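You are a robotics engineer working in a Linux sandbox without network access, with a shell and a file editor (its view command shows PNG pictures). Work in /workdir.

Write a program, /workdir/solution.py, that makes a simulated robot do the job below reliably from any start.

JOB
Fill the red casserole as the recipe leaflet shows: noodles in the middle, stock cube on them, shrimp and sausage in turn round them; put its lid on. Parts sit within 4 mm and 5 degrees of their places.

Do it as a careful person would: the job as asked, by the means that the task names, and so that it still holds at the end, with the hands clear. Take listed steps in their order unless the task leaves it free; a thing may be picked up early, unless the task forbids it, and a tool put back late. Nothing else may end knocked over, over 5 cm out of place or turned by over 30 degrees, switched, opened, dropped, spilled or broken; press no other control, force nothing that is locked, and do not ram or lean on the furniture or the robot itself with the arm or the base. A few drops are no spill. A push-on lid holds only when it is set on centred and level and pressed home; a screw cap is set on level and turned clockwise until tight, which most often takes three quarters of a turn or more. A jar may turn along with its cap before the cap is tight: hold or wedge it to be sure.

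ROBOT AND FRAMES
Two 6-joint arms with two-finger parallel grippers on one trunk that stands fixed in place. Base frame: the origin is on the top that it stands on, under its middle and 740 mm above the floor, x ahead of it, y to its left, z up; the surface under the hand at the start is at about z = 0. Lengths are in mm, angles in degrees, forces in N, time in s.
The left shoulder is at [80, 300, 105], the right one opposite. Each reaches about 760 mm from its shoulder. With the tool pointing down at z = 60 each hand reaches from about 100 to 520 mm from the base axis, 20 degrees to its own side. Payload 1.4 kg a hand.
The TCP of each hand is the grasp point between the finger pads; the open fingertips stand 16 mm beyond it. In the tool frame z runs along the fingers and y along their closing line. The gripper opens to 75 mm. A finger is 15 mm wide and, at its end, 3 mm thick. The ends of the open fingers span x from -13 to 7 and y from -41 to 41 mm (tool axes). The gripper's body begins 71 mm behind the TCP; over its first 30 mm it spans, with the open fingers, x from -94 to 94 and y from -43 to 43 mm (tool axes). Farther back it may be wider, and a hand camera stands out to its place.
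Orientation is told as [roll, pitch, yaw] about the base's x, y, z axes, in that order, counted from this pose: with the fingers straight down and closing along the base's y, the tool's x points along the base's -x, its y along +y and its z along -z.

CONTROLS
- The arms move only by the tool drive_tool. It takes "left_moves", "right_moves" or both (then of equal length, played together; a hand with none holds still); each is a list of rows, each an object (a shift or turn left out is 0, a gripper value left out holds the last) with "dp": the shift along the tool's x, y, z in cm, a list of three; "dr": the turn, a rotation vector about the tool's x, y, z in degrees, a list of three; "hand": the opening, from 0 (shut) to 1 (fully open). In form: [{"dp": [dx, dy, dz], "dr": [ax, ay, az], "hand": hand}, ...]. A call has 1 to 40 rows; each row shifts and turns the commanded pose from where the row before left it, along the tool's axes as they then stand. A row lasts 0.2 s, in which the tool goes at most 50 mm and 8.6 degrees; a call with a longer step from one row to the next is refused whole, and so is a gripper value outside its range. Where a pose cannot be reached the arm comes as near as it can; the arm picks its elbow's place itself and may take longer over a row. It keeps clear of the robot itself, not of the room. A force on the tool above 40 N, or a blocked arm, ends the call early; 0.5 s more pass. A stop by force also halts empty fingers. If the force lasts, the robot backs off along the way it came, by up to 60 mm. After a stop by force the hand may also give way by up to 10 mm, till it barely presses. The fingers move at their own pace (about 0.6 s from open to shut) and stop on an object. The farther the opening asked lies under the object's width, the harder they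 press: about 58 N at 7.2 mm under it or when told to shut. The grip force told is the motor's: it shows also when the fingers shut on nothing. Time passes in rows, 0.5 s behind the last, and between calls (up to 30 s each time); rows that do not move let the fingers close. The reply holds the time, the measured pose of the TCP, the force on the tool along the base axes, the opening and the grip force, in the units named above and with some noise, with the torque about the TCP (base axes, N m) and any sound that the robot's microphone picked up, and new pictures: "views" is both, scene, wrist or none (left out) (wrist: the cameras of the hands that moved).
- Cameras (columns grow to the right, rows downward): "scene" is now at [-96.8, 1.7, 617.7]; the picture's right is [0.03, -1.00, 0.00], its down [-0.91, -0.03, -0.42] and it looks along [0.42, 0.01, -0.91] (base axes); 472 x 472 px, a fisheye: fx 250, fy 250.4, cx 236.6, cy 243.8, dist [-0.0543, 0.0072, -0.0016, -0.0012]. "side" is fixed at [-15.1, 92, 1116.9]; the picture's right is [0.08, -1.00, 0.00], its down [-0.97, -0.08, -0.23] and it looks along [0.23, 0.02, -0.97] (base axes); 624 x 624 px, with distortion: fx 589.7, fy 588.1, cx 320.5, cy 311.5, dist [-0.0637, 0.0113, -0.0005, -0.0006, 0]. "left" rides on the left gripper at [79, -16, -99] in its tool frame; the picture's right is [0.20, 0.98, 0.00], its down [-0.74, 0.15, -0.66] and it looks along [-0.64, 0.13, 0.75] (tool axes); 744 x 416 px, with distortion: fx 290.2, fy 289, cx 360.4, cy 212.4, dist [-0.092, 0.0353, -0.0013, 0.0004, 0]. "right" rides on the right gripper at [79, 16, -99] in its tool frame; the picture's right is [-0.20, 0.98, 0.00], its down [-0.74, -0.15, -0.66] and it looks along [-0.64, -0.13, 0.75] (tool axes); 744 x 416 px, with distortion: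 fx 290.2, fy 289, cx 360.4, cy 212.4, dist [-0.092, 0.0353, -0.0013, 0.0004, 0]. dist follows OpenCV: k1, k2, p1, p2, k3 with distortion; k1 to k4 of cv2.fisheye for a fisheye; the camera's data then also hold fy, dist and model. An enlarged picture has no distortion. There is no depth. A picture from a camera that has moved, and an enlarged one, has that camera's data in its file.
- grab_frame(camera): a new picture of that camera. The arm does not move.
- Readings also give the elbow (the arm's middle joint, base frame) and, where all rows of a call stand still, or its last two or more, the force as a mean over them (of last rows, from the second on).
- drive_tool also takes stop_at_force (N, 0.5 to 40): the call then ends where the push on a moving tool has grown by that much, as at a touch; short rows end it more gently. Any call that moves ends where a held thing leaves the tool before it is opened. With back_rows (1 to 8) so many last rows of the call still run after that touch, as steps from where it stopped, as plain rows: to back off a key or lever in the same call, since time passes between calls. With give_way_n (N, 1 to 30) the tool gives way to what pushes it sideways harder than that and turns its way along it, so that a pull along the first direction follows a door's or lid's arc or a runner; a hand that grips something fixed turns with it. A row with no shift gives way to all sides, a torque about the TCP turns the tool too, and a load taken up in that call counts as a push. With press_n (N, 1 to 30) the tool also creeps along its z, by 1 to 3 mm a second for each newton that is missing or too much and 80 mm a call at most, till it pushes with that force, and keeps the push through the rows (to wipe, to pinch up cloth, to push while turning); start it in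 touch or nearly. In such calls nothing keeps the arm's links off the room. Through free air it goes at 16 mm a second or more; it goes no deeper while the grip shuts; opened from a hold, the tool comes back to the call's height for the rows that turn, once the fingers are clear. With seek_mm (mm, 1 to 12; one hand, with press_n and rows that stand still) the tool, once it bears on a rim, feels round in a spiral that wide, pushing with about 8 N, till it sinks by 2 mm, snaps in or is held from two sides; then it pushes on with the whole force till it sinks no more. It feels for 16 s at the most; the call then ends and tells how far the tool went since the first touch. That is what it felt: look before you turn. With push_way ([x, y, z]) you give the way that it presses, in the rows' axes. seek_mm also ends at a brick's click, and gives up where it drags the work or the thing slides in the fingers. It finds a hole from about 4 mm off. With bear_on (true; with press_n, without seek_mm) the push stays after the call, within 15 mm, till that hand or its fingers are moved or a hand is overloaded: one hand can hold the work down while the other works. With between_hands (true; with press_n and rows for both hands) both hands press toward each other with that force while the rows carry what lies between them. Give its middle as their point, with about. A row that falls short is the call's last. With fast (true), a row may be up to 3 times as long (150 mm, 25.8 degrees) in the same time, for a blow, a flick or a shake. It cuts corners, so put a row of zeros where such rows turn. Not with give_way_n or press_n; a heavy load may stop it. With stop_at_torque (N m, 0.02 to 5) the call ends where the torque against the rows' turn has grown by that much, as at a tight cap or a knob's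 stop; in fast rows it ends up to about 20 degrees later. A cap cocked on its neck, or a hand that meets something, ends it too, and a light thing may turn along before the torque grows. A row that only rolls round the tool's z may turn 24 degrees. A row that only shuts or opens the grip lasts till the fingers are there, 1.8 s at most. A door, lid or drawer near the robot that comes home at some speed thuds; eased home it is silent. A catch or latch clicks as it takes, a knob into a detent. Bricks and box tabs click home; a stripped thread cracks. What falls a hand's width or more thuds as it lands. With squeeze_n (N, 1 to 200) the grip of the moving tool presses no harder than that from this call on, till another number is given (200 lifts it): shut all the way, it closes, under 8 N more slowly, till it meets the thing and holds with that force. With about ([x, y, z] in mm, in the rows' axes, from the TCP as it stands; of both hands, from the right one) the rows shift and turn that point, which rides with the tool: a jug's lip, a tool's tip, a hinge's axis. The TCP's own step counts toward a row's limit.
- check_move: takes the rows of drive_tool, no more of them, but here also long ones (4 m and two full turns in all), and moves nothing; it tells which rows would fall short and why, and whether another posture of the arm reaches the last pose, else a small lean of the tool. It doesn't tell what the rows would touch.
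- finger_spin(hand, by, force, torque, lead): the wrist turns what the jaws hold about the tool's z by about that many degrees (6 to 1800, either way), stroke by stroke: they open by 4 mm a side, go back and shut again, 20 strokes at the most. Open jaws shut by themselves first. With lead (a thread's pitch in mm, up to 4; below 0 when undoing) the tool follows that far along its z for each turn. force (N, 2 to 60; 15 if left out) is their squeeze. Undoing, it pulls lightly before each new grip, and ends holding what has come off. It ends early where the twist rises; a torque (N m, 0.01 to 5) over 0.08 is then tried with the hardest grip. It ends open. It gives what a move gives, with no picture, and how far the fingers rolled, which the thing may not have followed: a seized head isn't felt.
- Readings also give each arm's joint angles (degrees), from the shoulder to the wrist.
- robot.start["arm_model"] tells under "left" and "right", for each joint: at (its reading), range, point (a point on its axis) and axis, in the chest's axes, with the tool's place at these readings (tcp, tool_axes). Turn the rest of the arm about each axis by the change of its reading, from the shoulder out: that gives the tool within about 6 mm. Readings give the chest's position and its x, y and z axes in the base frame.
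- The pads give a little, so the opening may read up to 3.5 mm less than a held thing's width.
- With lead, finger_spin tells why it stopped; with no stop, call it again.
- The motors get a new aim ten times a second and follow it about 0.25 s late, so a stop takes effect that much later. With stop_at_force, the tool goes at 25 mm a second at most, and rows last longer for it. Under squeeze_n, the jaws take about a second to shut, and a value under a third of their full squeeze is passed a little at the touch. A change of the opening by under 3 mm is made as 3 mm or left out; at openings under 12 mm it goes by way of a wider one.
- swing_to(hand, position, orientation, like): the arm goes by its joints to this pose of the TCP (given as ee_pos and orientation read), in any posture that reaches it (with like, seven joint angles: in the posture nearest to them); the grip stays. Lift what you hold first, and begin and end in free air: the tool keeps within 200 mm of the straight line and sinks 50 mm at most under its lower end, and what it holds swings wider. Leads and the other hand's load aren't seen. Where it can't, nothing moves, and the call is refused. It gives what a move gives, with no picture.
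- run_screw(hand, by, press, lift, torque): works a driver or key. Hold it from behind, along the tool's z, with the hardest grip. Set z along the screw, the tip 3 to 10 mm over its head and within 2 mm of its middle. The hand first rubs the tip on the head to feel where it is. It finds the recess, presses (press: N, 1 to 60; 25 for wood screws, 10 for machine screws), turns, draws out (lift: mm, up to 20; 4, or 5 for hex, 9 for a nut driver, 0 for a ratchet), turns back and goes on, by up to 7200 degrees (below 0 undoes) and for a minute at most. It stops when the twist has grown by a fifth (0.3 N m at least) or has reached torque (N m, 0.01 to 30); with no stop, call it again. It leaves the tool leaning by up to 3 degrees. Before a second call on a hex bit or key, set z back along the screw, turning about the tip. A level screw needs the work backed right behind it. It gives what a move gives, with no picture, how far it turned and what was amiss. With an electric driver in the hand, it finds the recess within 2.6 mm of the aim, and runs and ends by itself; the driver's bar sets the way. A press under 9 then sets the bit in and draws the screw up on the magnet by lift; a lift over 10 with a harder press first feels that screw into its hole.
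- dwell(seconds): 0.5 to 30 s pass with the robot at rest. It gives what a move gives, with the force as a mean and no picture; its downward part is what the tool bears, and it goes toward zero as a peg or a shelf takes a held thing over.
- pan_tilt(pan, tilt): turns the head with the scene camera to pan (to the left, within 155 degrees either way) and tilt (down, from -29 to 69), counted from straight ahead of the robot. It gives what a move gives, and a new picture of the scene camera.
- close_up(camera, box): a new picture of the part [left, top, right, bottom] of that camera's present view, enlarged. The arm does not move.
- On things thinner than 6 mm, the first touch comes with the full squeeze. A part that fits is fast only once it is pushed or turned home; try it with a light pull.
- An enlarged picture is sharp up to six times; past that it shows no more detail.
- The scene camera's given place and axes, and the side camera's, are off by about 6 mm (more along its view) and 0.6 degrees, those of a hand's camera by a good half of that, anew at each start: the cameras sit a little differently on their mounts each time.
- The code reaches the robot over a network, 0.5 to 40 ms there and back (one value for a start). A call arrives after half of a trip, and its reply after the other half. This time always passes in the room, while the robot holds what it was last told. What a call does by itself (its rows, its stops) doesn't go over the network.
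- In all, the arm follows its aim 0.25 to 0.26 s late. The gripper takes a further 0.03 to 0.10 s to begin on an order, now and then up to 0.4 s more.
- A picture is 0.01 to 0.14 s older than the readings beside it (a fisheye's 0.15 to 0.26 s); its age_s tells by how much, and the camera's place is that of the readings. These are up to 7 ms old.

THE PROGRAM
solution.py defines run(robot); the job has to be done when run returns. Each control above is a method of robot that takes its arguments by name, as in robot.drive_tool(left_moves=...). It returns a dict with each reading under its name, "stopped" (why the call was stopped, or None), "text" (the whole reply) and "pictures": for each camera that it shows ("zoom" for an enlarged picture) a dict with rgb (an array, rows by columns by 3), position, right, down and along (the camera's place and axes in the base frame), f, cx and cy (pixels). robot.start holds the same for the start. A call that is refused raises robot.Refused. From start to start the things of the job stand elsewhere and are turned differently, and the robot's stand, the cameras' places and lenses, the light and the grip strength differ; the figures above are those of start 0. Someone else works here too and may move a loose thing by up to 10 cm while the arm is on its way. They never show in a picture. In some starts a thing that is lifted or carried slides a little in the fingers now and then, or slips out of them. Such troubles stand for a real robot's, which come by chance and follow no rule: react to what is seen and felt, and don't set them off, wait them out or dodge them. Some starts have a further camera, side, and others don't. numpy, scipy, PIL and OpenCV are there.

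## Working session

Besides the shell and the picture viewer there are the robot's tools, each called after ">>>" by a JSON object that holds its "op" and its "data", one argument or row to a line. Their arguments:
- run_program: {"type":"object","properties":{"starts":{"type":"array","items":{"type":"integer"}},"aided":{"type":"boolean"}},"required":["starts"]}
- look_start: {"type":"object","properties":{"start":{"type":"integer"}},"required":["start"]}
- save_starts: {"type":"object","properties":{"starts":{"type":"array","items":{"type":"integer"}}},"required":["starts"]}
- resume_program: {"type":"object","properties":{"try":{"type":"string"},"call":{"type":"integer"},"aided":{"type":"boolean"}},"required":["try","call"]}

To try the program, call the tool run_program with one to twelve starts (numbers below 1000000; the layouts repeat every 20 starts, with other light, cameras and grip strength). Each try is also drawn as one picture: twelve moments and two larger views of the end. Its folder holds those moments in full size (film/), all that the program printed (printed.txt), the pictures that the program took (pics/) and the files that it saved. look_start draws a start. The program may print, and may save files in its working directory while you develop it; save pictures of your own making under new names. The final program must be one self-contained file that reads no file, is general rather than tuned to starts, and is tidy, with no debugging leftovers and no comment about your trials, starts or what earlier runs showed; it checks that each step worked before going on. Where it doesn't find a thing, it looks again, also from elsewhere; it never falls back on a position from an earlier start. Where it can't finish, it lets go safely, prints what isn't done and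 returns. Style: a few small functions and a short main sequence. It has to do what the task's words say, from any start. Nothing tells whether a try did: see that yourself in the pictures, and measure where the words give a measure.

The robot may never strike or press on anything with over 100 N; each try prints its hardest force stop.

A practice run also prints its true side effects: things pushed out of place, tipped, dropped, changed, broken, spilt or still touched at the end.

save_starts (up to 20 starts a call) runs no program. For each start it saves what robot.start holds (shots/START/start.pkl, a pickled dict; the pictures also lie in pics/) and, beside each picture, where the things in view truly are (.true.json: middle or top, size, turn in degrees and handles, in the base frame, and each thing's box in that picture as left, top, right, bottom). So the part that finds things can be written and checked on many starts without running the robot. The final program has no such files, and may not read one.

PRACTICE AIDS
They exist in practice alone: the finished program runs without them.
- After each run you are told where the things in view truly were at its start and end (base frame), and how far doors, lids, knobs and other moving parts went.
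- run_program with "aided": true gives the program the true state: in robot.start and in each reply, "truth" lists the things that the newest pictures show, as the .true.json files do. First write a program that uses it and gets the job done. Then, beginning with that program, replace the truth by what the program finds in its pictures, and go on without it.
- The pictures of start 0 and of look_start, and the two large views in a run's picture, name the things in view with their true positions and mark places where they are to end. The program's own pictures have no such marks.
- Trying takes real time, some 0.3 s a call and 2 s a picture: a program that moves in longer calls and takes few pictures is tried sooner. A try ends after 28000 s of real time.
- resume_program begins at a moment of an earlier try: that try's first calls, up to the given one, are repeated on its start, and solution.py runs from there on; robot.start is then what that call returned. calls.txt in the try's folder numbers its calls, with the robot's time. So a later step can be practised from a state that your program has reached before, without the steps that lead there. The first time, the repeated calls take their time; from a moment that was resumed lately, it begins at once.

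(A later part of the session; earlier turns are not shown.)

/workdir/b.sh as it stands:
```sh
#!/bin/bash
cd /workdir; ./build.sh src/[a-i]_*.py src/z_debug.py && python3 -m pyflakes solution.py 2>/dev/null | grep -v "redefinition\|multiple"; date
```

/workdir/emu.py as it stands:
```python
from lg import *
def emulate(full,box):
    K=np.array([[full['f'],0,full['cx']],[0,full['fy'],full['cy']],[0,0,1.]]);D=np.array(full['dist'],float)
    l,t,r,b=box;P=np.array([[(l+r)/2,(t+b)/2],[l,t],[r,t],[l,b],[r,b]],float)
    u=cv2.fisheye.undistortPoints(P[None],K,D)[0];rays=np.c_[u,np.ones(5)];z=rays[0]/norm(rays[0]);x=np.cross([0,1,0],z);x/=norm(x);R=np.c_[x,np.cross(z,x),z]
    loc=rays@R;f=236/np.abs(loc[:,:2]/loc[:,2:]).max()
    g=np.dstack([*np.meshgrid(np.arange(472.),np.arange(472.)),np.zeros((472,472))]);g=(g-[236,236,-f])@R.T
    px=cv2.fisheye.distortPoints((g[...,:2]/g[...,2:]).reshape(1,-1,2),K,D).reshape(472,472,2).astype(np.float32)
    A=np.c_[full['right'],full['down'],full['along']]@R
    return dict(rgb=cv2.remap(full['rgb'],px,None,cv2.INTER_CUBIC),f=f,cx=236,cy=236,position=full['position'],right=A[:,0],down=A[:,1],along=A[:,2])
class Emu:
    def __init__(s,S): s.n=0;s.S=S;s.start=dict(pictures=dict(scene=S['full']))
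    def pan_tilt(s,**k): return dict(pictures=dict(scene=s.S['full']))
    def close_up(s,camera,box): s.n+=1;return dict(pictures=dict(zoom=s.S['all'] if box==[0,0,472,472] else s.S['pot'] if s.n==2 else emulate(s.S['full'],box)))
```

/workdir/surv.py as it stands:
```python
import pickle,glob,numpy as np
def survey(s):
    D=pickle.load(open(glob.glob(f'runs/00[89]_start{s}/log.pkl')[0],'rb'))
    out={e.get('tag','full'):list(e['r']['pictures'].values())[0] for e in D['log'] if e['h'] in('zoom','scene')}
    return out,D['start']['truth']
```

View /workdir/v/a.png

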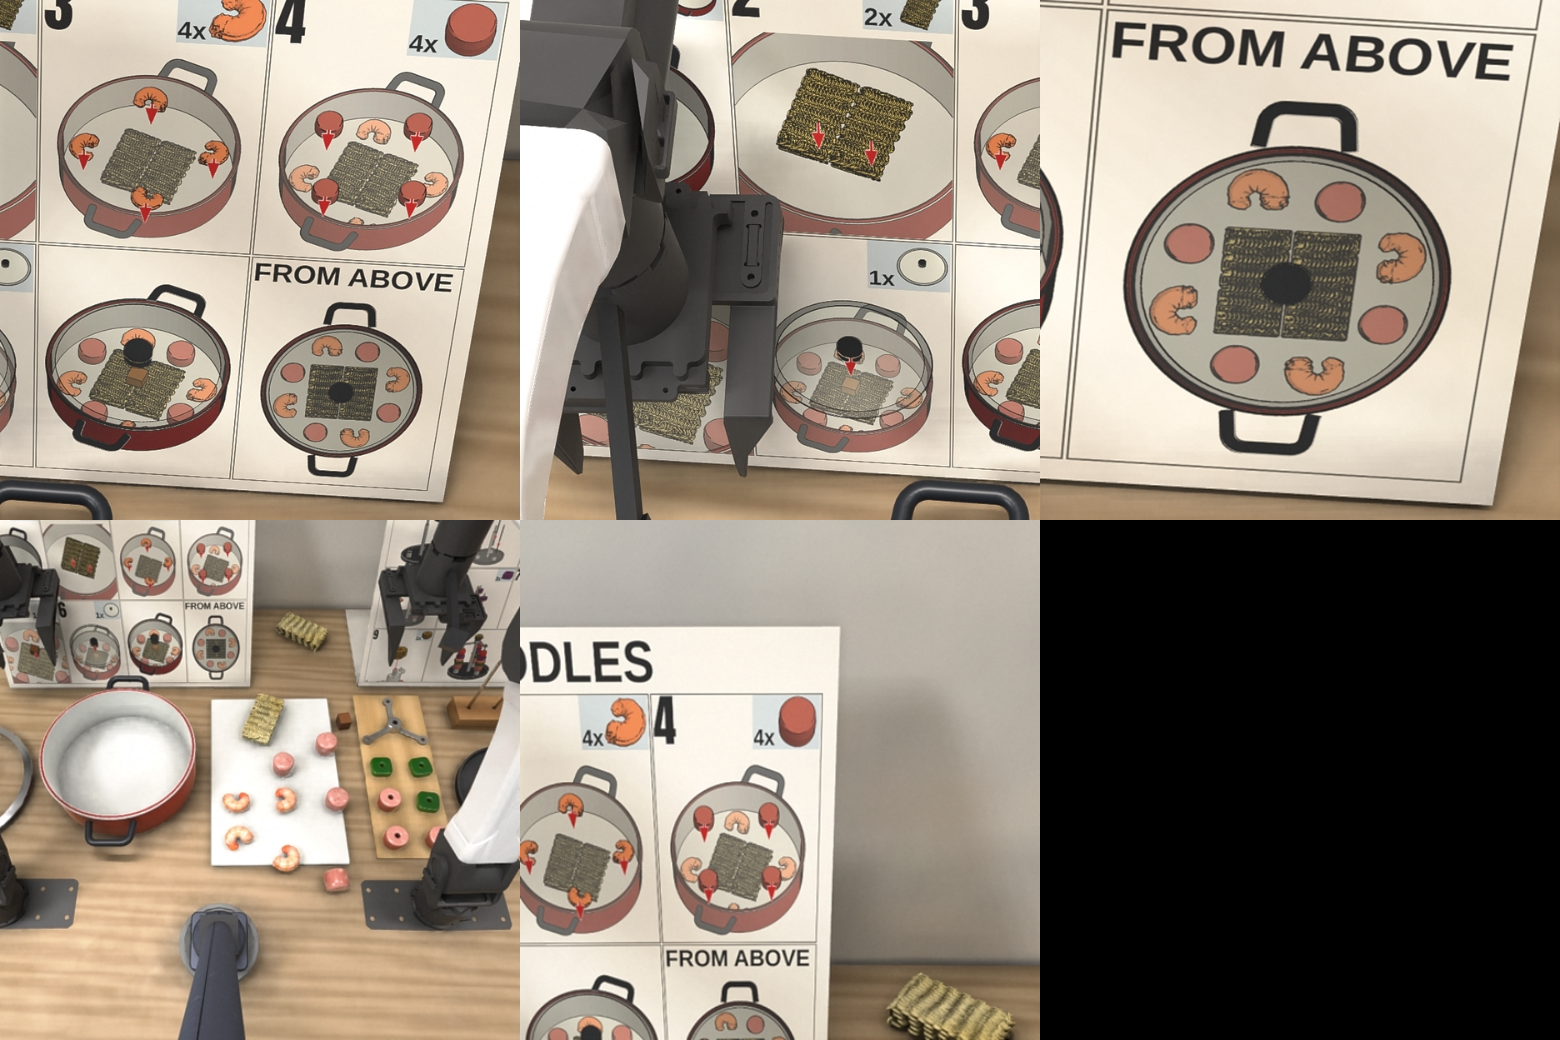

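```bash
cd /workdir
./b.sh; OMP_NUM_THREADS=1 python3 t11.py 33 2>&1 | tail -3
```

```text
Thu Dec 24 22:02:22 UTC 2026
33 noL5 noL12 shL31 shL31 shR73>0 shL49 shL77>0 shL48 saL12 saL14 saL14 saR34>0 saL14 stR12 lidl4 t47
```

>>> {"op": "run_program", "data": {
  "starts": [79,61,64,65,67,70,71,72,74,77,78,99],
  "aided": true
}}

```text
start 79: the program ran to its end; ended at 1317 s after 913 calls; force stops 0; side effects: none; picture: runs/031_start79/film.png
truly, at the start (base frame, mm): red casserole middle [271.0, 150.0, 34.0], turned -90.0 degrees; boiled shrimp middle [343.0, -153.0, 16.0], turned -83.0 degrees; smoked sausage chunk middle [141.0, -213.0, 17.0], turned 174.0 degrees; boiled shrimp middle [141.0, -91.0, 16.0], turned 10.0 degrees; smoked sausage chunk middle [213.0, -214.0, 19.0], turned -11.0 degrees; boiled shrimp middle [203.0, -28.0, 16.0], turned 90.0 degrees; smoked sausage chunk middle [477.0, -124.0, 14.0], turned 105.0 degrees; boiled shrimp middle [206.0, -103.0, 16.0], turned 170.0 degrees; smoked sausage chunk middle [388.0, -63.0, 23.0], turned -62.0 degrees; half noodle block middle [284.0, -55.0, 21.0], turned -3.0 degrees; half noodle block middle [563.0, -144.0, 12.0], turned -82.0 degrees; stock cube middle [397.0, -180.0, 19.0], turned 54.0 degrees; casserole lid middle [316.0, 398.0, 29.0], turned -90.0 degrees; three-armed spreader middle [369.0, -285.0, 14.0], turned -90.0 degrees; steel skewer middle [383.0, -407.0, 70.0], turned -90.0 degrees; green pepper square middle [277.0, -316.0, 11.0], turned -81.0 degrees
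truly, at the end (base frame, mm): red casserole middle [271.0, 150.0, 34.0], turned -90.0 degrees; boiled shrimp middle [349.0, 177.0, 12.0], turned -94.0 degrees; smoked sausage chunk middle [203.0, 181.0, 19.0], turned 175.0 degrees; boiled shrimp middle [245.0, 226.0, 12.0], turned -4.0 degrees; smoked sausage chunk middle [241.0, 80.0, 19.0], turned -41.0 degrees; boiled shrimp middle [194.0, 125.0, 12.0], turned 85.0 degrees; smoked sausage chunk middle [300.0, 222.0, 19.0], turned 174.0 degrees; boiled shrimp middle [298.0, 74.0, 12.0], turned 176.0 degrees; smoked sausage chunk middle [343.0, 121.0, 19.0], turned -172.0 degrees; half noodle block middle [271.0, 128.0, 17.0], turned 92.0 degrees; half noodle block middle [271.0, 174.0, 17.0], turned -88.0 degrees; stock cube middle [271.0, 151.0, 39.0], turned 90.0 degrees; casserole lid middle [270.0, 150.0, 89.0], turned -159.0 degrees; steel skewer middle [383.0, -407.0, 70.0], turned -90.0 degrees; steel skewer middle [382.0, -452.0, 70.0], turned -90.0 degrees; steel skewer middle [382.0, -494.0, 70.0], turned -90.0 degrees
cpu 201 again 0 ['[912 1313] The casserole is filled and its lid is on.']

start 61: the program ran to its end; ended at 3634 s after 2483 calls; force stops 0; side effects: none; picture: runs/031_start61/film.png
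truly, at the start (base frame, mm): red casserole middle [262.0, 102.0, 34.0], turned -92.0 degrees; boiled shrimp middle [123.0, -67.0, 16.0], turned -131.0 degrees; smoked sausage chunk middle [114.0, -202.0, 23.0], turned -20.0 degrees; boiled shrimp middle [150.0, -149.0, 16.0], turned 8.0 degrees; smoked sausage chunk middle [210.0, -220.0, 23.0], turned -42.0 degrees; boiled shrimp middle [214.0, -86.0, 16.0], turned 88.0 degrees; smoked sausage chunk middle [442.0, -235.0, 14.0], turned 156.0 degrees; boiled shrimp middle [210.0, -147.0, 16.0], turned -95.0 degrees; smoked sausage chunk middle [308.0, -213.0, 23.0], turned -177.0 degrees; half noodle block middle [293.0, -116.0, 21.0], turned -5.0 degrees; half noodle block middle [375.0, -118.0, 21.0], turned 1.0 degrees; stock cube middle [482.0, -177.0, 10.0], turned 177.0 degrees; casserole lid middle [307.0, 358.0, 29.0], turned -92.0 degrees; three-armed spreader middle [369.0, -335.0, 14.0], turned -90.0 degrees; green pepper square middle [277.0, -304.0, 11.0], turned -90.0 degrees; steel skewer middle [383.0, -457.0, 70.0], turned -90.0 degrees
truly, at the end (base frame, mm): red casserole middle [262.0, 102.0, 34.0], turned -92.0 degrees; boiled shrimp middle [185.0, 77.0, 12.0], turned 81.0 degrees; smoked sausage chunk middle [229.0, 32.0, 19.0], turned 23.0 degrees; boiled shrimp middle [286.0, 24.0, 12.0], turned 173.0 degrees; smoked sausage chunk middle [332.0, 68.0, 19.0], turned -130.0 degrees; boiled shrimp middle [240.0, 179.0, 12.0], turned -8.0 degrees; smoked sausage chunk middle [192.0, 133.0, 19.0], turned 144.0 degrees; boiled shrimp middle [338.0, 127.0, 12.0], turned -97.0 degrees; smoked sausage chunk middle [294.0, 173.0, 19.0], turned -60.0 degrees; half noodle block middle [261.0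, 124.0, 17.0], turned 88.0 degrees; half noodle block middle [259.0, 79.0, 17.0], turned -92.0 degrees; stock cube middle [261.0, 104.0, 39.0], turned -91.0 degrees; casserole lid middle [307.0, 358.0, 29.0], turned -92.0 degrees; steel skewer middle [383.0, -457.0, 70.0], turned -90.0 degrees; pepper jar middle [231.0, 525.0, 40.0], turned -65.0 degrees; steel skewer middle [382.0, -502.0, 70.0], turned -90.0 degrees
cpu 528 again 25 ['[2483 3634] Not done, since these are not in their places: sausage']

start 64: the program ran to its end; ended at 1382 s after 987 calls; force stops 0; side effects: none; picture: runs/031_start64/film.png
truly, at the start (base frame, mm): red casserole middle [371.0, 50.0, 34.0], turned -90.0 degrees; boiled shrimp middle [214.0, -110.0, 12.0], turned 120.0 degrees; smoked sausage chunk middle [269.0, -274.0, 23.0], turned 86.0 degrees; boiled shrimp middle [213.0, -189.0, 12.0], turned -2.0 degrees; smoked sausage chunk middle [355.0, -265.0, 23.0], turned -160.0 degrees; boiled shrimp middle [324.0, -131.0, 16.0], turned 90.0 degrees; smoked sausage chunk middle [310.0, -194.0, 23.0], turned -1.0 degrees; boiled shrimp middle [597.0, -211.0, 7.0], turned -117.0 degrees; smoked sausage chunk middle [667.0, -259.0, 14.0], turned -6.0 degrees; half noodle block middle [396.0, -173.0, 21.0], turned 7.0 degrees; half noodle block middle [486.0, -158.0, 21.0], turned 3.0 degrees; stock cube middle [613.0, -272.0, 10.0], turned 11.0 degrees; casserole lid middle [407.0, 297.0, 29.0], turned -87.0 degrees; green pepper square middle [377.0, -354.0, 11.0], turned -90.0 degrees; sausage round middle [315.0, -354.0, 17.0], turned -81.0 degrees; small wooden board middle [376.0, -385.0, 3.0], turned -90.0 degrees
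truly, at the end (base frame, mm): red casserole middle [371.0, 50.0, 34.0], turned -90.0 degrees; boiled shrimp middle [400.0, -27.0, 12.0], turned 176.0 degrees; smoked sausage chunk middle [399.0, 122.0, 19.0], turned 14.0 degrees; boiled shrimp middle [345.0, 126.0, 12.0], turned -5.0 degrees; smoked sausage chunk middle [341.0, -20.0, 19.0], turned -15.0 degrees; boiled shrimp middle [296.0, 23.0, 12.0], turned 86.0 degrees; smoked sausage chunk middle [443.0, 20.0, 19.0], turned 25.0 degrees; boiled shrimp middle [449.0, 77.0, 12.0], turned -95.0 degrees; smoked sausage chunk middle [301.0, 77.0, 19.0], turned 145.0 degrees; half noodle block middle [373.0, 26.0, 17.0], turned -91.0 degrees; half noodle block middle [373.0, 73.0, 17.0], turned -92.0 degrees; stock cube middle [369.0, 50.0, 39.0], turned 0.0 degrees; casserole lid middle [371.0, 52.0, 89.0], turned -106.0 degrees; cayenne jar middle [251.0, 475.0, 40.0], turned -90.0 degrees; sausage round middle [253.0, -416.0, 17.0], turned -90.0 degrees; sausage round middle [253.0, -354.0, 17.0], turned -99.0 degrees
cpu 167 again 2 ['[986 1378] The casserole is filled and its lid is on.']

start 65: the program ran to its end; ended at 1406 s after 975 calls; force stops 0; side effects: none; picture: runs/031_start65/film.png
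truly, at the start (base frame, mm): red casserole middle [313.0, 150.0, 34.0], turned -93.0 degrees; boiled shrimp middle [174.0, -18.0, 16.0], turned -124.0 degrees; smoked sausage chunk middle [163.0, -202.0, 18.0], turned 8.0 degrees; boiled shrimp middle [546.0, -139.0, 7.0], turned -165.0 degrees; smoked sausage chunk middle [243.0, -182.0, 23.0], turned 69.0 degrees; boiled shrimp middle [264.0, -25.0, 16.0], turned 90.0 degrees; smoked sausage chunk middle [330.0, -159.0, 23.0], turned 10.0 degrees; boiled shrimp middle [266.0, -100.0, 16.0], turned 170.0 degrees; smoked sausage chunk middle [386.0, -181.0, 23.0], turned 177.0 degrees; half noodle block middle [344.0, -52.0, 21.0], turned -3.0 degrees; half noodle block middle [426.0, -52.0, 21.0], turned 3.0 degrees; stock cube middle [479.0, -195.0, 14.0], turned -164.0 degrees; casserole lid middle [366.0, 398.0, 29.0], turned -90.0 degrees; three-armed spreader middle [419.0, -285.0, 14.0], turned -90.0 degrees; steel skewer middle [433.0, -407.0, 70.0], turned -90.0 degrees; green pepper square middle [327.0, -316.0, 11.0], turned -81.0 degrees
truly, at the end (base frame, mm): red casserole middle [313.0, 150.0, 34.0], turned -93.0 degrees; boiled shrimp middle [336.0, 72.0, 12.0], turned 172.0 degrees; smoked sausage chunk middle [281.0, 81.0, 19.0], turned -42.0 degrees; boiled shrimp middle [390.0, 173.0, 12.0], turned -100.0 degrees; smoked sausage chunk middle [243.0, 182.0, 19.0], turned 72.0 degrees; boiled shrimp middle [289.0, 229.0, 12.0], turned -8.0 degrees; smoked sausage chunk middle [383.0, 117.0, 19.0], turned -84.0 degrees; boiled shrimp middle [236.0, 126.0, 12.0], turned 82.0 degrees; smoked sausage chunk middle [346.0, 220.0, 19.0], turned -78.0 degrees; half noodle block middle [314.0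, 174.0, 17.0], turned 85.0 degrees; half noodle block middle [310.0, 128.0, 17.0], turned -95.0 degrees; stock cube middle [313.0, 151.0, 39.0], turned -92.0 degrees; casserole lid middle [312.0, 150.0, 89.0], turned -129.0 degrees; skewer stand middle [281.0, -450.0, 78.0], turned -90.0 degrees; sausage round middle [203.0, -316.0, 17.0], turned -90.0 degrees; steel skewer middle [433.0, -407.0, 70.0], turned -90.0 degrees
cpu 168 again 0 ['[974 1401] The casserole is filled and its lid is on.']

start 67: the program ran to its end; ended at 1282 s after 883 calls; force stops 0; side effects: none; picture: runs/031_start67/film.png
truly, at the start (base frame, mm): red casserole middle [375.0, 137.0, 34.0], turned -91.0 degrees; boiled shrimp middle [267.0, -33.0, 16.0], turned -70.0 degrees; smoked sausage chunk middle [269.0, -149.0, 23.0], turned 92.0 degrees; boiled shrimp middle [405.0, -198.0, 14.0], turned -104.0 degrees; smoked sausage chunk middle [209.0, -192.0, 17.0], turned -158.0 degrees; boiled shrimp middle [324.0, -31.0, 16.0], turned 90.0 degrees; smoked sausage chunk middle [460.0, -139.0, 23.0], turned 100.0 degrees; boiled shrimp middle [340.0, -95.0, 16.0], turned -117.0 degrees; smoked sausage chunk middle [580.0, -155.0, 14.0], turned -38.0 degrees; half noodle block middle [404.0, -58.0, 21.0], turned -3.0 degrees; half noodle block middle [486.0, -58.0, 21.0], turned 3.0 degrees; stock cube middle [451.0, -191.0, 19.0], turned 45.0 degrees; casserole lid middle [378.0, 401.0, 29.0], turned -94.0 degrees; green pepper square middle [377.0, -316.0, 11.0], turned -81.0 degrees; green pepper square middle [377.0, -254.0, 11.0], turned -90.0 degrees; small wooden board middle [376.0, -285.0, 3.0], turned -90.0 degrees
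truly, at the end (base frame, mm): red casserole middle [375.0, 137.0, 34.0], turned -91.0 degrees; boiled shrimp middle [346.0, 213.0, 12.0], turned -5.0 degrees; smoked sausage chunk middle [405.0, 207.0, 19.0], turned -166.0 degrees; boiled shrimp middle [453.0, 161.0, 12.0], turned -96.0 degrees; smoked sausage chunk middle [343.0, 66.0, 19.0], turned -132.0 degrees; boiled shrimp middle [298.0, 110.0, 12.0], turned 84.0 degrees; smoked sausage chunk middle [445.0, 107.0, 19.0], turned 128.0 degrees; boiled shrimp middle [401.0, 60.0, 12.0], turned 175.0 degrees; smoked sausage chunk middle [305.0, 168.0, 19.0], turned 103.0 degrees; half noodle block middle [374.0, 159.0, 17.0], turned 90.0 degrees; half noodle block middle [374.0, 112.0, 17.0], turned -91.0 degrees; stock cube middle [375.0, 135.0, 39.0], turned 90.0 degrees; casserole lid middle [373.0, 137.0, 89.0], turned -139.0 degrees; sausage round middle [253.0, -316.0, 17.0], turned -90.0 degrees; skewer stand middle [331.0, -450.0, 78.0], turned -90.0 degrees; cayenne jar middle [251.0, 575.0, 40.0], turned -90.0 degrees
cpu 177 again 0 ['[882 1278] The casserole is filled and its lid is on.']

start 70: the program ran to its end; ended at 1397 s after 1002 calls; force stops 0; side effects: none; picture: runs/031_start70/film.png
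truly, at the start (base frame, mm): red casserole middle [297.0, 0.0, 34.0], turned -87.0 degrees; boiled shrimp middle [190.0, -168.0, 16.0], turned 112.0 degrees; smoked sausage chunk middle [397.0, -286.0, 23.0], turned 1.0 degrees; boiled shrimp middle [211.0, -247.0, 16.0], turned 12.0 degrees; smoked sausage chunk middle [298.0, -262.0, 23.0], turned 91.0 degrees; boiled shrimp middle [271.0, -182.0, 16.0], turned 92.0 degrees; smoked sausage chunk middle [468.0, -300.0, 23.0], turned 76.0 degrees; boiled shrimp middle [609.0, -235.0, 7.0], turned -172.0 degrees; smoked sausage chunk middle [340.0, -313.0, 23.0], turned 3.0 degrees; half noodle block middle [352.0, -206.0, 21.0], turned -1.0 degrees; half noodle block middle [434.0, -204.0, 21.0], turned 5.0 degrees; stock cube middle [592.0, -340.0, 10.0], turned -80.0 degrees; casserole lid middle [301.0, 262.0, 29.0], turned 3.0 degrees; white prep board middle [325.0, -242.0, 5.0], turned -88.0 degrees; green pepper square middle [327.0, -404.0, 11.0], turned -90.0 degrees; three-armed spreader middle [419.0, -435.0, 14.0], turned -90.0 degrees
truly, at the end (base frame, mm): red casserole middle [297.0, 0.0, 34.0], turned -87.0 degrees; boiled shrimp middle [267.0, 76.0, 12.0], turned -2.0 degrees; smoked sausage chunk middle [227.0, 26.0, 19.0], turned 95.0 degrees; boiled shrimp middle [330.0, -74.0, 12.0], turned 179.0 degrees; smoked sausage chunk middle [368.0, -24.0, 19.0], turned 131.0 degrees; boiled shrimp middle [223.0, -30.0, 12.0], turned 89.0 degrees; smoked sausage chunk middle [270.0, -73.0, 19.0], turned 98.0 degrees; boiled shrimp middle [372.0, 30.0, 12.0], turned -93.0 degrees; smoked sausage chunk middle [323.0, 71.0, 19.0], turned 136.0 degrees; half noodle block middle [299.0, -24.0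, 17.0], turned -87.0 degrees; half noodle block middle [296.0, 23.0, 17.0], turned -85.0 degrees; stock cube middle [298.0, 0.0, 39.0], turned 2.0 degrees; casserole lid middle [297.0, 0.0, 89.0], turned -38.0 degrees; pepper jar middle [281.0, 425.0, 40.0], turned -65.0 degrees; cayenne jar middle [201.0, 425.0, 40.0], turned -90.0 degrees; paprika jar middle [281.0, 500.0, 40.0], turned -115.0 degrees
cpu 151 again 1 ['[1001 1393] The casserole is filled and its lid is on.']

start 71: the program ran to its end; ended at 1374 s after 963 calls; force stops 0; side effects: none; picture: runs/031_start71/film.png
truly, at the start (base frame, mm): red casserole middle [377.0, 105.0, 34.0], turned -91.0 degrees; boiled shrimp middle [212.0, -54.0, 11.0], turned 118.0 degrees; smoked sausage chunk middle [267.0, -195.0, 23.0], turned 178.0 degrees; boiled shrimp middle [262.0, -145.0, 16.0], turned 10.0 degrees; smoked sausage chunk middle [255.0, -265.0, 19.0], turned -86.0 degrees; boiled shrimp middle [324.0, -81.0, 16.0], turned 90.0 degrees; smoked sausage chunk middle [434.0, -214.0, 23.0], turned -161.0 degrees; boiled shrimp middle [577.0, -165.0, 7.0], turned -89.0 degrees; smoked sausage chunk middle [329.0, -151.0, 23.0], turned -179.0 degrees; half noodle block middle [404.0, -108.0, 21.0], turned -3.0 degrees; half noodle block middle [486.0, -108.0, 21.0], turned 3.0 degrees; stock cube middle [569.0, -229.0, 10.0], turned 78.0 degrees; casserole lid middle [413.0, 361.0, 29.0], turned -88.0 degrees; green pepper square middle [377.0, -304.0, 11.0], turned -90.0 degrees; small wooden board middle [376.0, -335.0, 3.0], turned -90.0 degrees; three-armed spreader middle [469.0, -335.0, 14.0], turned -90.0 degrees
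truly, at the end (base frame, mm): red casserole middle [377.0, 106.0, 34.0], turned -91.0 degrees; boiled shrimp middle [405.0, 28.0, 12.0], turned 175.0 degrees; smoked sausage chunk middle [349.0, 33.0, 19.0], turned 171.0 degrees; boiled shrimp middle [352.0, 185.0, 12.0], turned -5.0 degrees; smoked sausage chunk middle [306.0, 135.0, 19.0], turned -76.0 degrees; boiled shrimp middle [302.0, 78.0, 12.0], turned 84.0 degrees; smoked sausage chunk middle [448.0, 74.0, 19.0], turned 125.0 degrees; boiled shrimp middle [455.0, 131.0, 12.0], turned -96.0 degrees; smoked sausage chunk middle [408.0, 176.0, 19.0], turned 167.0 degrees; half noodle block middle [377.0, 82.0, 17.0], turned -89.0 degrees; half noodle block middle [377.0, 128.0, 17.0], turned -89.0 degrees; stock cube middle [379.0, 105.0, 39.0], turned 179.0 degrees; casserole lid middle [376.0, 106.0, 89.0], turned -131.0 degrees; sausage round middle [253.0, -366.0, 17.0], turned -90.0 degrees; cayenne jar middle [251.0, 525.0, 40.0], turned -90.0 degrees; sausage round middle [253.0, -304.0, 17.0], turned -99.0 degrees
cpu 184 again 1 ['[962 1370] The casserole is filled and its lid is on.']

start 72: the program ran to its end; ended at 1619 s after 1144 calls; force stops 0; side effects: none; picture: runs/031_start72/film.png
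truly, at the start (base frame, mm): red casserole middle [354.0, 193.0, 34.0], turned -89.0 degrees; boiled shrimp middle [267.0, 17.0, 16.0], turned -70.0 degrees; smoked sausage chunk middle [212.0, -114.0, 18.0], turned -11.0 degrees; boiled shrimp middle [262.0, -45.0, 16.0], turned 10.0 degrees; smoked sausage chunk middle [324.0, -115.0, 23.0], turned -40.0 degrees; boiled shrimp middle [324.0, 19.0, 16.0], turned 90.0 degrees; smoked sausage chunk middle [411.0, -114.0, 23.0], turned 173.0 degrees; boiled shrimp middle [346.0, -55.0, 16.0], turned -100.0 degrees; smoked sausage chunk middle [520.0, -92.0, 23.0], turned 173.0 degrees; half noodle block middle [404.0, -8.0, 21.0], turned -3.0 degrees; half noodle block middle [497.0, 13.0, 21.0], turned -168.0 degrees; stock cube middle [600.0, -104.0, 10.0], turned -61.0 degrees; casserole lid middle [352.0, 459.0, 29.0], turned -87.0 degrees; green pepper square middle [377.0, -266.0, 11.0], turned -81.0 degrees; steel skewer middle [483.0, -357.0, 70.0], turned -90.0 degrees; small wooden board middle [376.0, -235.0, 3.0], turned -90.0 degrees
truly, at the end (base frame, mm): red casserole middle [354.0, 193.0, 34.0], turned -89.0 degrees; boiled shrimp middle [280.0, 164.0, 12.0], turned 84.0 degrees; smoked sausage chunk middle [427.0, 164.0, 19.0], turned 126.0 degrees; boiled shrimp middle [430.0, 221.0, 12.0], turned -95.0 degrees; smoked sausage chunk middle [380.0, 265.0, 19.0], turned 145.0 degrees; boiled shrimp middle [327.0, 269.0, 12.0], turned -4.0 degrees; smoked sausage chunk middle [324.0, 122.0, 19.0], turned 141.0 degrees; boiled shrimp middle [383.0, 117.0, 12.0], turned 176.0 degrees; smoked sausage chunk middle [283.0, 223.0, 19.0], turned -178.0 degrees; half noodle block middle [353.0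, 218.0, 17.0], turned 90.0 degrees; half noodle block middle [352.0, 170.0, 17.0], turned -92.0 degrees; stock cube middle [355.0, 193.0, 39.0], turned 1.0 degrees; casserole lid middle [355.0, 193.0, 89.0], turned -133.0 degrees; skewer stand middle [331.0, -400.0, 78.0], turned -90.0 degrees; curled shrimp middle [256.0, -535.0, 13.0], turned -99.0 degrees; sausage round middle [253.0, -266.0, 17.0], turned -90.0 degrees
cpu 215 again 1 ['[1143 1615] The casserole is filled and its lid is on.']

start 74: the program ran to its end; ended at 1483 s after 1057 calls; force stops 0; side effects: none; picture: runs/031_start74/film.png
truly, at the start (base frame, mm): red casserole middle [298.0, 47.0, 34.0], turned -93.0 degrees; boiled shrimp middle [165.0, -205.0, 11.0], turned 83.0 degrees; smoked sausage chunk middle [161.0, -289.0, 18.0], turned 154.0 degrees; boiled shrimp middle [525.0, -275.0, 7.0], turned 177.0 degrees; smoked sausage chunk middle [258.0, -275.0, 23.0], turned 10.0 degrees; boiled shrimp middle [274.0, -131.0, 16.0], turned 90.0 degrees; smoked sausage chunk middle [340.0, -265.0, 23.0], turned 10.0 degrees; boiled shrimp middle [282.0, -196.0, 16.0], turned -127.0 degrees; smoked sausage chunk middle [406.0, -265.0, 23.0], turned 60.0 degrees; half noodle block middle [354.0, -158.0, 21.0], turned -3.0 degrees; half noodle block middle [436.0, -158.0, 21.0], turned 3.0 degrees; stock cube middle [561.0, -211.0, 10.0], turned 48.0 degrees; casserole lid middle [341.0, 298.0, 29.0], turned -89.0 degrees; three-armed spreader middle [419.0, -385.0, 14.0], turned -90.0 degrees; green pepper square middle [327.0, -354.0, 11.0], turned -90.0 degrees; small wooden board middle [326.0, -385.0, 3.0], turned -90.0 degrees
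truly, at the end (base frame, mm): red casserole middle [299.0, 47.0, 34.0], turned -93.0 degrees; boiled shrimp middle [378.0, 69.0, 12.0], turned -100.0 degrees; smoked sausage chunk middle [265.0, -22.0, 19.0], turned -94.0 degrees; boiled shrimp middle [322.0, -31.0, 12.0], turned 171.0 degrees; smoked sausage chunk middle [228.0, 80.0, 19.0], turned -19.0 degrees; boiled shrimp middle [221.0, 24.0, 12.0], turned 83.0 degrees; smoked sausage chunk middle [332.0, 116.0, 19.0], turned 132.0 degrees; boiled shrimp middle [276.0, 125.0, 12.0], turned -8.0 degrees; smoked sausage chunk middle [369.0, 13.0, 19.0], turned -14.0 degrees; half noodle block middle [298.0, 23.0, 17.0], turned -95.0 degrees; half noodle block middle [302.0, 69.0, 17.0], turned -95.0 degrees; stock cube middle [299.0, 45.0, 39.0], turned 87.0 degrees; casserole lid middle [297.0, 48.0, 89.0], turned -137.0 degrees; cayenne jar middle [201.0, 475.0, 40.0], turned -90.0 degrees; pepper jar middle [281.0, 475.0, 40.0], turned -65.0 degrees; sausage round middle [203.0, -416.0, 17.0], turned -90.0 degrees
cpu 176 again 0 ['[1056 1478] The casserole is filled and its lid is on.']

start 77: the program ran to its end; ended at 1434 s after 1001 calls; force stops 0; side effects: none; picture: runs/031_start77/film.png
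truly, at the start (base frame, mm): red casserole middle [354.0, 153.0, 34.0], turned -90.0 degrees; boiled shrimp middle [231.0, -14.0, 16.0], turned -136.0 degrees; smoked sausage chunk middle [248.0, -214.0, 19.0], turned 24.0 degrees; boiled shrimp middle [262.0, -95.0, 16.0], turned 10.0 degrees; smoked sausage chunk middle [574.0, -131.0, 14.0], turned -87.0 degrees; boiled shrimp middle [324.0, -31.0, 16.0], turned 90.0 degrees; smoked sausage chunk middle [454.0, -178.0, 23.0], turned -43.0 degrees; boiled shrimp middle [326.0, -106.0, 16.0], turned 170.0 degrees; smoked sausage chunk middle [650.0, -168.0, 14.0], turned 77.0 degrees; half noodle block middle [404.0, -58.0, 21.0], turned -3.0 degrees; half noodle block middle [486.0, -58.0, 21.0], turned 3.0 degrees; stock cube middle [591.0, -184.0, 10.0], turned 31.0 degrees; casserole lid middle [351.0, 407.0, 29.0], turned -85.0 degrees; green pepper square middle [377.0, -316.0, 11.0], turned -81.0 degrees; green pepper square middle [377.0, -254.0, 11.0], turned -90.0 degrees; small wooden board middle [376.0, -285.0, 3.0], turned -90.0 degrees
truly, at the end (base frame, mm): red casserole middle [354.0, 153.0, 34.0], turned -90.0 degrees; boiled shrimp middle [380.0, 76.0, 12.0], turned 174.0 degrees; smoked sausage chunk middle [324.0, 82.0, 19.0], turned -129.0 degrees; boiled shrimp middle [276.0, 127.0, 12.0], turned 87.0 degrees; smoked sausage chunk middle [424.0, 123.0, 19.0], turned -65.0 degrees; boiled shrimp middle [328.0, 230.0, 12.0], turned -7.0 degrees; smoked sausage chunk middle [383.0, 224.0, 19.0], turned -24.0 degrees; boiled shrimp middle [432.0, 181.0, 12.0], turned -96.0 degrees; smoked sausage chunk middle [283.0, 180.0, 19.0], turned -149.0 degrees; half noodle block middle [353.0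, 176.0, 17.0], turned 92.0 degrees; half noodle block middle [353.0, 128.0, 17.0], turned -89.0 degrees; stock cube middle [355.0, 152.0, 39.0], turned 90.0 degrees; casserole lid middle [354.0, 153.0, 89.0], turned -128.0 degrees; sausage round middle [253.0, -316.0, 17.0], turned -90.0 degrees; skewer stand middle [331.0, -450.0, 78.0], turned -90.0 degrees; cayenne jar middle [251.0, 575.0, 40.0], turned -90.0 degrees
cpu 180 again 2 ['[1000 1429] The casserole is filled and its lid is on.']

start 78: the program ran to its end; ended at 1450 s after 1008 calls; force stops 0; side effects: none; picture: runs/031_start78/film.png
truly, at the start (base frame, mm): red casserole middle [365.0, 44.0, 34.0], turned -88.0 degrees; boiled shrimp middle [243.0, -128.0, 16.0], turned -84.0 degrees; smoked sausage chunk middle [201.0, -281.0, 17.0], turned -4.0 degrees; boiled shrimp middle [220.0, -195.0, 13.0], turned 94.0 degrees; smoked sausage chunk middle [675.0, -167.0, 14.0], turned -154.0 degrees; boiled shrimp middle [324.0, -131.0, 16.0], turned 90.0 degrees; smoked sausage chunk middle [378.0, -291.0, 23.0], turned 39.0 degrees; boiled shrimp middle [293.0, -203.0, 16.0], turned 69.0 degrees; smoked sausage chunk middle [293.0, -290.0, 23.0], turned -76.0 degrees; half noodle block middle [404.0, -158.0, 21.0], turned -3.0 degrees; half noodle block middle [486.0, -158.0, 21.0], turned 3.0 degrees; stock cube middle [424.0, -239.0, 19.0], turned 68.0 degrees; casserole lid middle [387.0, 303.0, 29.0], turned -84.0 degrees; green pepper square middle [377.0, -354.0, 11.0], turned -90.0 degrees; sausage round middle [315.0, -354.0, 17.0], turned -81.0 degrees; small wooden board middle [376.0, -385.0, 3.0], turned -90.0 degrees
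truly, at the end (base frame, mm): red casserole middle [366.0, 45.0, 34.0], turned -87.0 degrees; boiled shrimp middle [336.0, 119.0, 12.0], turned -2.0 degrees; smoked sausage chunk middle [393.0, 118.0, 19.0], turned 60.0 degrees; boiled shrimp middle [442.0, 75.0, 12.0], turned -91.0 degrees; smoked sausage chunk middle [339.0, -27.0, 19.0], turned -126.0 degrees; boiled shrimp middle [291.0, 15.0, 12.0], turned 88.0 degrees; smoked sausage chunk middle [440.0, 20.0, 19.0], turned 17.0 degrees; boiled shrimp middle [398.0, -32.0, 12.0], turned 179.0 degrees; smoked sausage chunk middle [295.0, 73.0, 19.0], turned -43.0 degrees; half noodle block middle [367.0, 20.0, 17.0], turned -86.0 degrees; half noodle block middle [367.0, 70.0, 17.0], turned -87.0 degrees; stock cube middle [366.0, 45.0, 39.0], turned -176.0 degrees; casserole lid middle [366.0, 43.0, 89.0], turned -125.0 degrees; cayenne jar middle [251.0, 475.0, 40.0], turned -90.0 degrees; sausage round middle [253.0, -416.0, 17.0], turned -90.0 degrees; pepper jar middle [331.0, 475.0, 40.0], turned -65.0 degrees
cpu 195 again 2 ['[1007 1446] The casserole is filled and its lid is on.']

start 99: the program ran to its end; ended at 1523 s after 1070 calls; force stops 0; side effects: none; picture: runs/031_start99/film.png
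truly, at the start (base frame, mm): red casserole middle [271.0, 150.0, 34.0], turned -90.0 degrees; boiled shrimp middle [343.0, -153.0, 16.0], turned -83.0 degrees; smoked sausage chunk middle [141.0, -213.0, 17.0], turned 174.0 degrees; boiled shrimp middle [141.0, -91.0, 16.0], turned 10.0 degrees; smoked sausage chunk middle [213.0, -214.0, 19.0], turned -11.0 degrees; boiled shrimp middle [203.0, -28.0, 16.0], turned 90.0 degrees; smoked sausage chunk middle [477.0, -124.0, 14.0], turned 105.0 degrees; boiled shrimp middle [206.0, -103.0, 16.0], turned 170.0 degrees; smoked sausage chunk middle [388.0, -63.0, 23.0], turned -62.0 degrees; half noodle block middle [284.0, -55.0, 21.0], turned -3.0 degrees; half noodle block middle [563.0, -144.0, 12.0], turned -82.0 degrees; stock cube middle [397.0, -180.0, 19.0], turned 54.0 degrees; casserole lid middle [316.0, 398.0, 29.0], turned -90.0 degrees; three-armed spreader middle [369.0, -285.0, 14.0], turned -90.0 degrees; steel skewer middle [383.0, -407.0, 70.0], turned -90.0 degrees; green pepper square middle [277.0, -316.0, 11.0], turned -81.0 degrees
truly, at the end (base frame, mm): red casserole middle [271.0, 150.0, 34.0], turned -90.0 degrees; boiled shrimp middle [347.0, 179.0, 12.0], turned -95.0 degrees; smoked sausage chunk middle [199.0, 179.0, 19.0], turned -131.0 degrees; boiled shrimp middle [243.0, 227.0, 12.0], turned -4.0 degrees; smoked sausage chunk middle [242.0, 80.0, 19.0], turned -72.0 degrees; boiled shrimp middle [193.0, 123.0, 12.0], turned 84.0 degrees; smoked sausage chunk middle [343.0, 122.0, 19.0], turned 14.0 degrees; boiled shrimp middle [297.0, 74.0, 12.0], turned 176.0 degrees; smoked sausage chunk middle [302.0, 222.0, 19.0], turned -68.0 degrees; half noodle block middle [272.0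, 126.0, 17.0], turned 91.0 degrees; half noodle block middle [270.0, 172.0, 17.0], turned -89.0 degrees; stock cube middle [271.0, 151.0, 39.0], turned 90.0 degrees; casserole lid middle [271.0, 150.0, 89.0], turned -149.0 degrees; steel skewer middle [383.0, -407.0, 70.0], turned -90.0 degrees; steel skewer middle [382.0, -452.0, 70.0], turned -90.0 degrees; steel skewer middle [382.0, -494.0, 70.0], turned -90.0 degrees
cpu 242 again 1 ['[1069 1519] The casserole is filled and its lid is on.']
```

```bash
cd /workdir; cp -r src src_031; python3 score.py runs/031_*; for s in 61 64 70 71 72 77 78 99; do echo == $s; grep -n "Looking again\|STOP\|While" runs/031_start$s/dbg.txt | cut -c1-150; done
```

```text
031_start61 no2.3/0 no2.6/0 sh1.3/1 sh2.4/0 sh0.6/-1 sh0.9/1 sa2.2 sa1.1 sa0.8 sa1.2 st2.2/1 lid259.9 z29 t0
031_start64 no2.0/-1 no2.2/-2 sh1.7/1 sh1.1/1 sh1.3/2 sh2.0/2 sa1.2 sa1.6 sa2.5 sa1.2 st2.0/0 lid2.0 z89 t0
031_start65 no2.5/-2 no0.3/-2 sh0.6/-1 sh1.7/1 sh1.1/1 sh0.4/1 sa0.6 sa0.6 sa1.2 sa1.0 st1.0/1 lid1.0 z89 t0
031_start67 no1.3/0 no2.3/1 sh2.2/1 sh3.3/2 sh1.3/1 sh0.3/2 sa0.7 sa0.7 sa0.7 sa1.6 st2.0/1 lid2.0 z89 t0
031_start70 no0.8/0 no0.8/2 sh1.1/0 sh1.6/1 sh1.3/2 sh2.1/2 sa2.1 sa1.5 sa2.5 sa1.6 st1.0/-1 lid0.0 z89 t0
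031_start71 no0.5/2 no1.8/2 sh1.5/1 sh2.4/2 sh2.8/1 sh2.6/2 sa1.6 sa0.7 sa1.6! sa3.6 st2.2/0 lid1.0 z89 t0
031_start72 no2.5/-3 no1.3/-1 sh0.5/0 sh1.4/1 sh1.9/-1 sh0.6/1 sa1.8 sa2.1 sa2.0 sa2.0 st1.0/0 lid1.0 z89 t0
031_start74 no0.3/-2 no2.5/-2 sh1.8/-1 sh0.4/1 sh0.4/2 sh0.4/0 sa1.2 sa0.4 sa1.6 sa1.1 st2.0/0 lid2.2 z89 t0
031_start77 no1.6/1 no1.3/2 sh1.9/0 sh1.3/-1 sh2.0/3 sh1.3/0 sa1.2 sa0.3 sa2.3 sa0.7! st1.4/0 lid0.0 z89 t0
031_start78 no1.3/1 no2.6/0 sh1.6/2 sh1.3/1 sh1.1/1 sh2.4/2 sa1.7 sa1.6! sa2.8 sa1.5 st0.0/1 lid2.0 z89 t0
031_start79 no1.8/2 no0.2/2 sh1.7/2 sh1.1/2 sh2.2/1 sh0.3/2 sa1.0 sa1.0 sa3.4! sa1.2! st1.0/0 lid1.0 z89 t0
031_start99 no1.0/1 no2.1/1 sh1.9/1 sh1.1/2 sh1.7/0 sh1.1/2 sa1.6 sa2.0 sa1.0 sa1.0! st1.0/0 lid0.0 z89 t0
== 61
7:[65 111] Looking again: the noodle block is not where it was
18:[100 168] STOP None [" row 1 (row 1: the arm can't take that pose from this posture; short by 0.0 mm and 3.0 degrees)"] [60.1 35.4 76.3 61.4 11.7 5
55:[226 352] Looking again: the left hand does not get down
217:[934 1382] Looking again: no sausage is to be seen
221:[996 1480] Looking again: no sausage is to be seen
225:[1058 1576] Looking again: no sausage is to be seen
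229:[1121 1672] Looking again: no sausage is to be seen
256:[1297 1902] Looking again: no sausage is to be seen
265:[1411 2045] Looking again: no sausage is to be seen
269:[1474 2139] Looking again: no sausage is to be seen
273:[1537 2233] Looking again: no sausage is to be seen
277:[1600 2327] Looking again: no sausage is to be seen
281:[1663 2422] Looking again: no sausage is to be seen
285:[1726 2514] Looking again: no sausage is to be seen
289:[1789 2605] Looking again: no sausage is to be seen
293:[1852 2699] Looking again: no sausage is to be seen
297:[1915 2794] Looking again: no sausage is to be seen
301:[1978 2887] Looking again: no sausage is to be seen
305:[2041 2981] Looking again: no sausage is to be seen
309:[2104 3074] Looking again: no sausage is to be seen
313:[2167 3168] Looking again: no sausage is to be seen
317:[2230 3260] Looking again: no sausage is to be seen
321:[2293 3352] Looking again: no sausage is to be seen
325:[2356 3445] Looking again: no sausage is to be seen
329:[2419 3536] Looking again: no sausage is to be seen
333:[2482 3629] Looking again: no sausage is to be seen
== 64
61:[266 402] Looking again: the fingers missed the shrimp
73:[311 476] STOP None [" row 1 (row 1: the arm would meet the robot's body; short by 4.0 mm and 1.0 degrees)"] [80.7 17.1 115.6 59.7 3. -40.9] [80.4 
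139:[557 811] Looking again: the right hand does not get down
== 70
45:[213 315] Looking again: the shrimp is not where it was
117:[508 737] STOP None ["row 1 (row 1: the arm can't take that pose from this posture; short by 0.0 mm and 4.0 degrees)"] [-52. 19.2 112.4 24.2 -32.9
== 71
100:[430 660] STOP None ["row 2 (row 2: the arm would meet the robot's body; short by 4.0 mm and 1.0 degrees)"] [-80.8 17.7 114.5 21. -29.9 -47.9] [-8
133:[560 841] Looking again: the sausage is not where it was
== 72
47:[222 332] Looking again: the left hand does not get down
== 77
165:[716 1046] Looking again: the fingers have no room beside the sausage
204:[887 1286] Looking again: the right hand does not get down
== 78
56:[253 375] Looking again: the shrimp is not where it was
96:[407 625] Looking again: the right arm cannot reach
115:[484 756] STOP None [" row 1 (row 1: the arm can't take that pose from this posture; short by 0.0 mm and 3.0 degrees)"] [48.5 42.6 66.4 41.5 -15.2
== 99
65:[293 436] Looking again: the shrimp is not where it was
```

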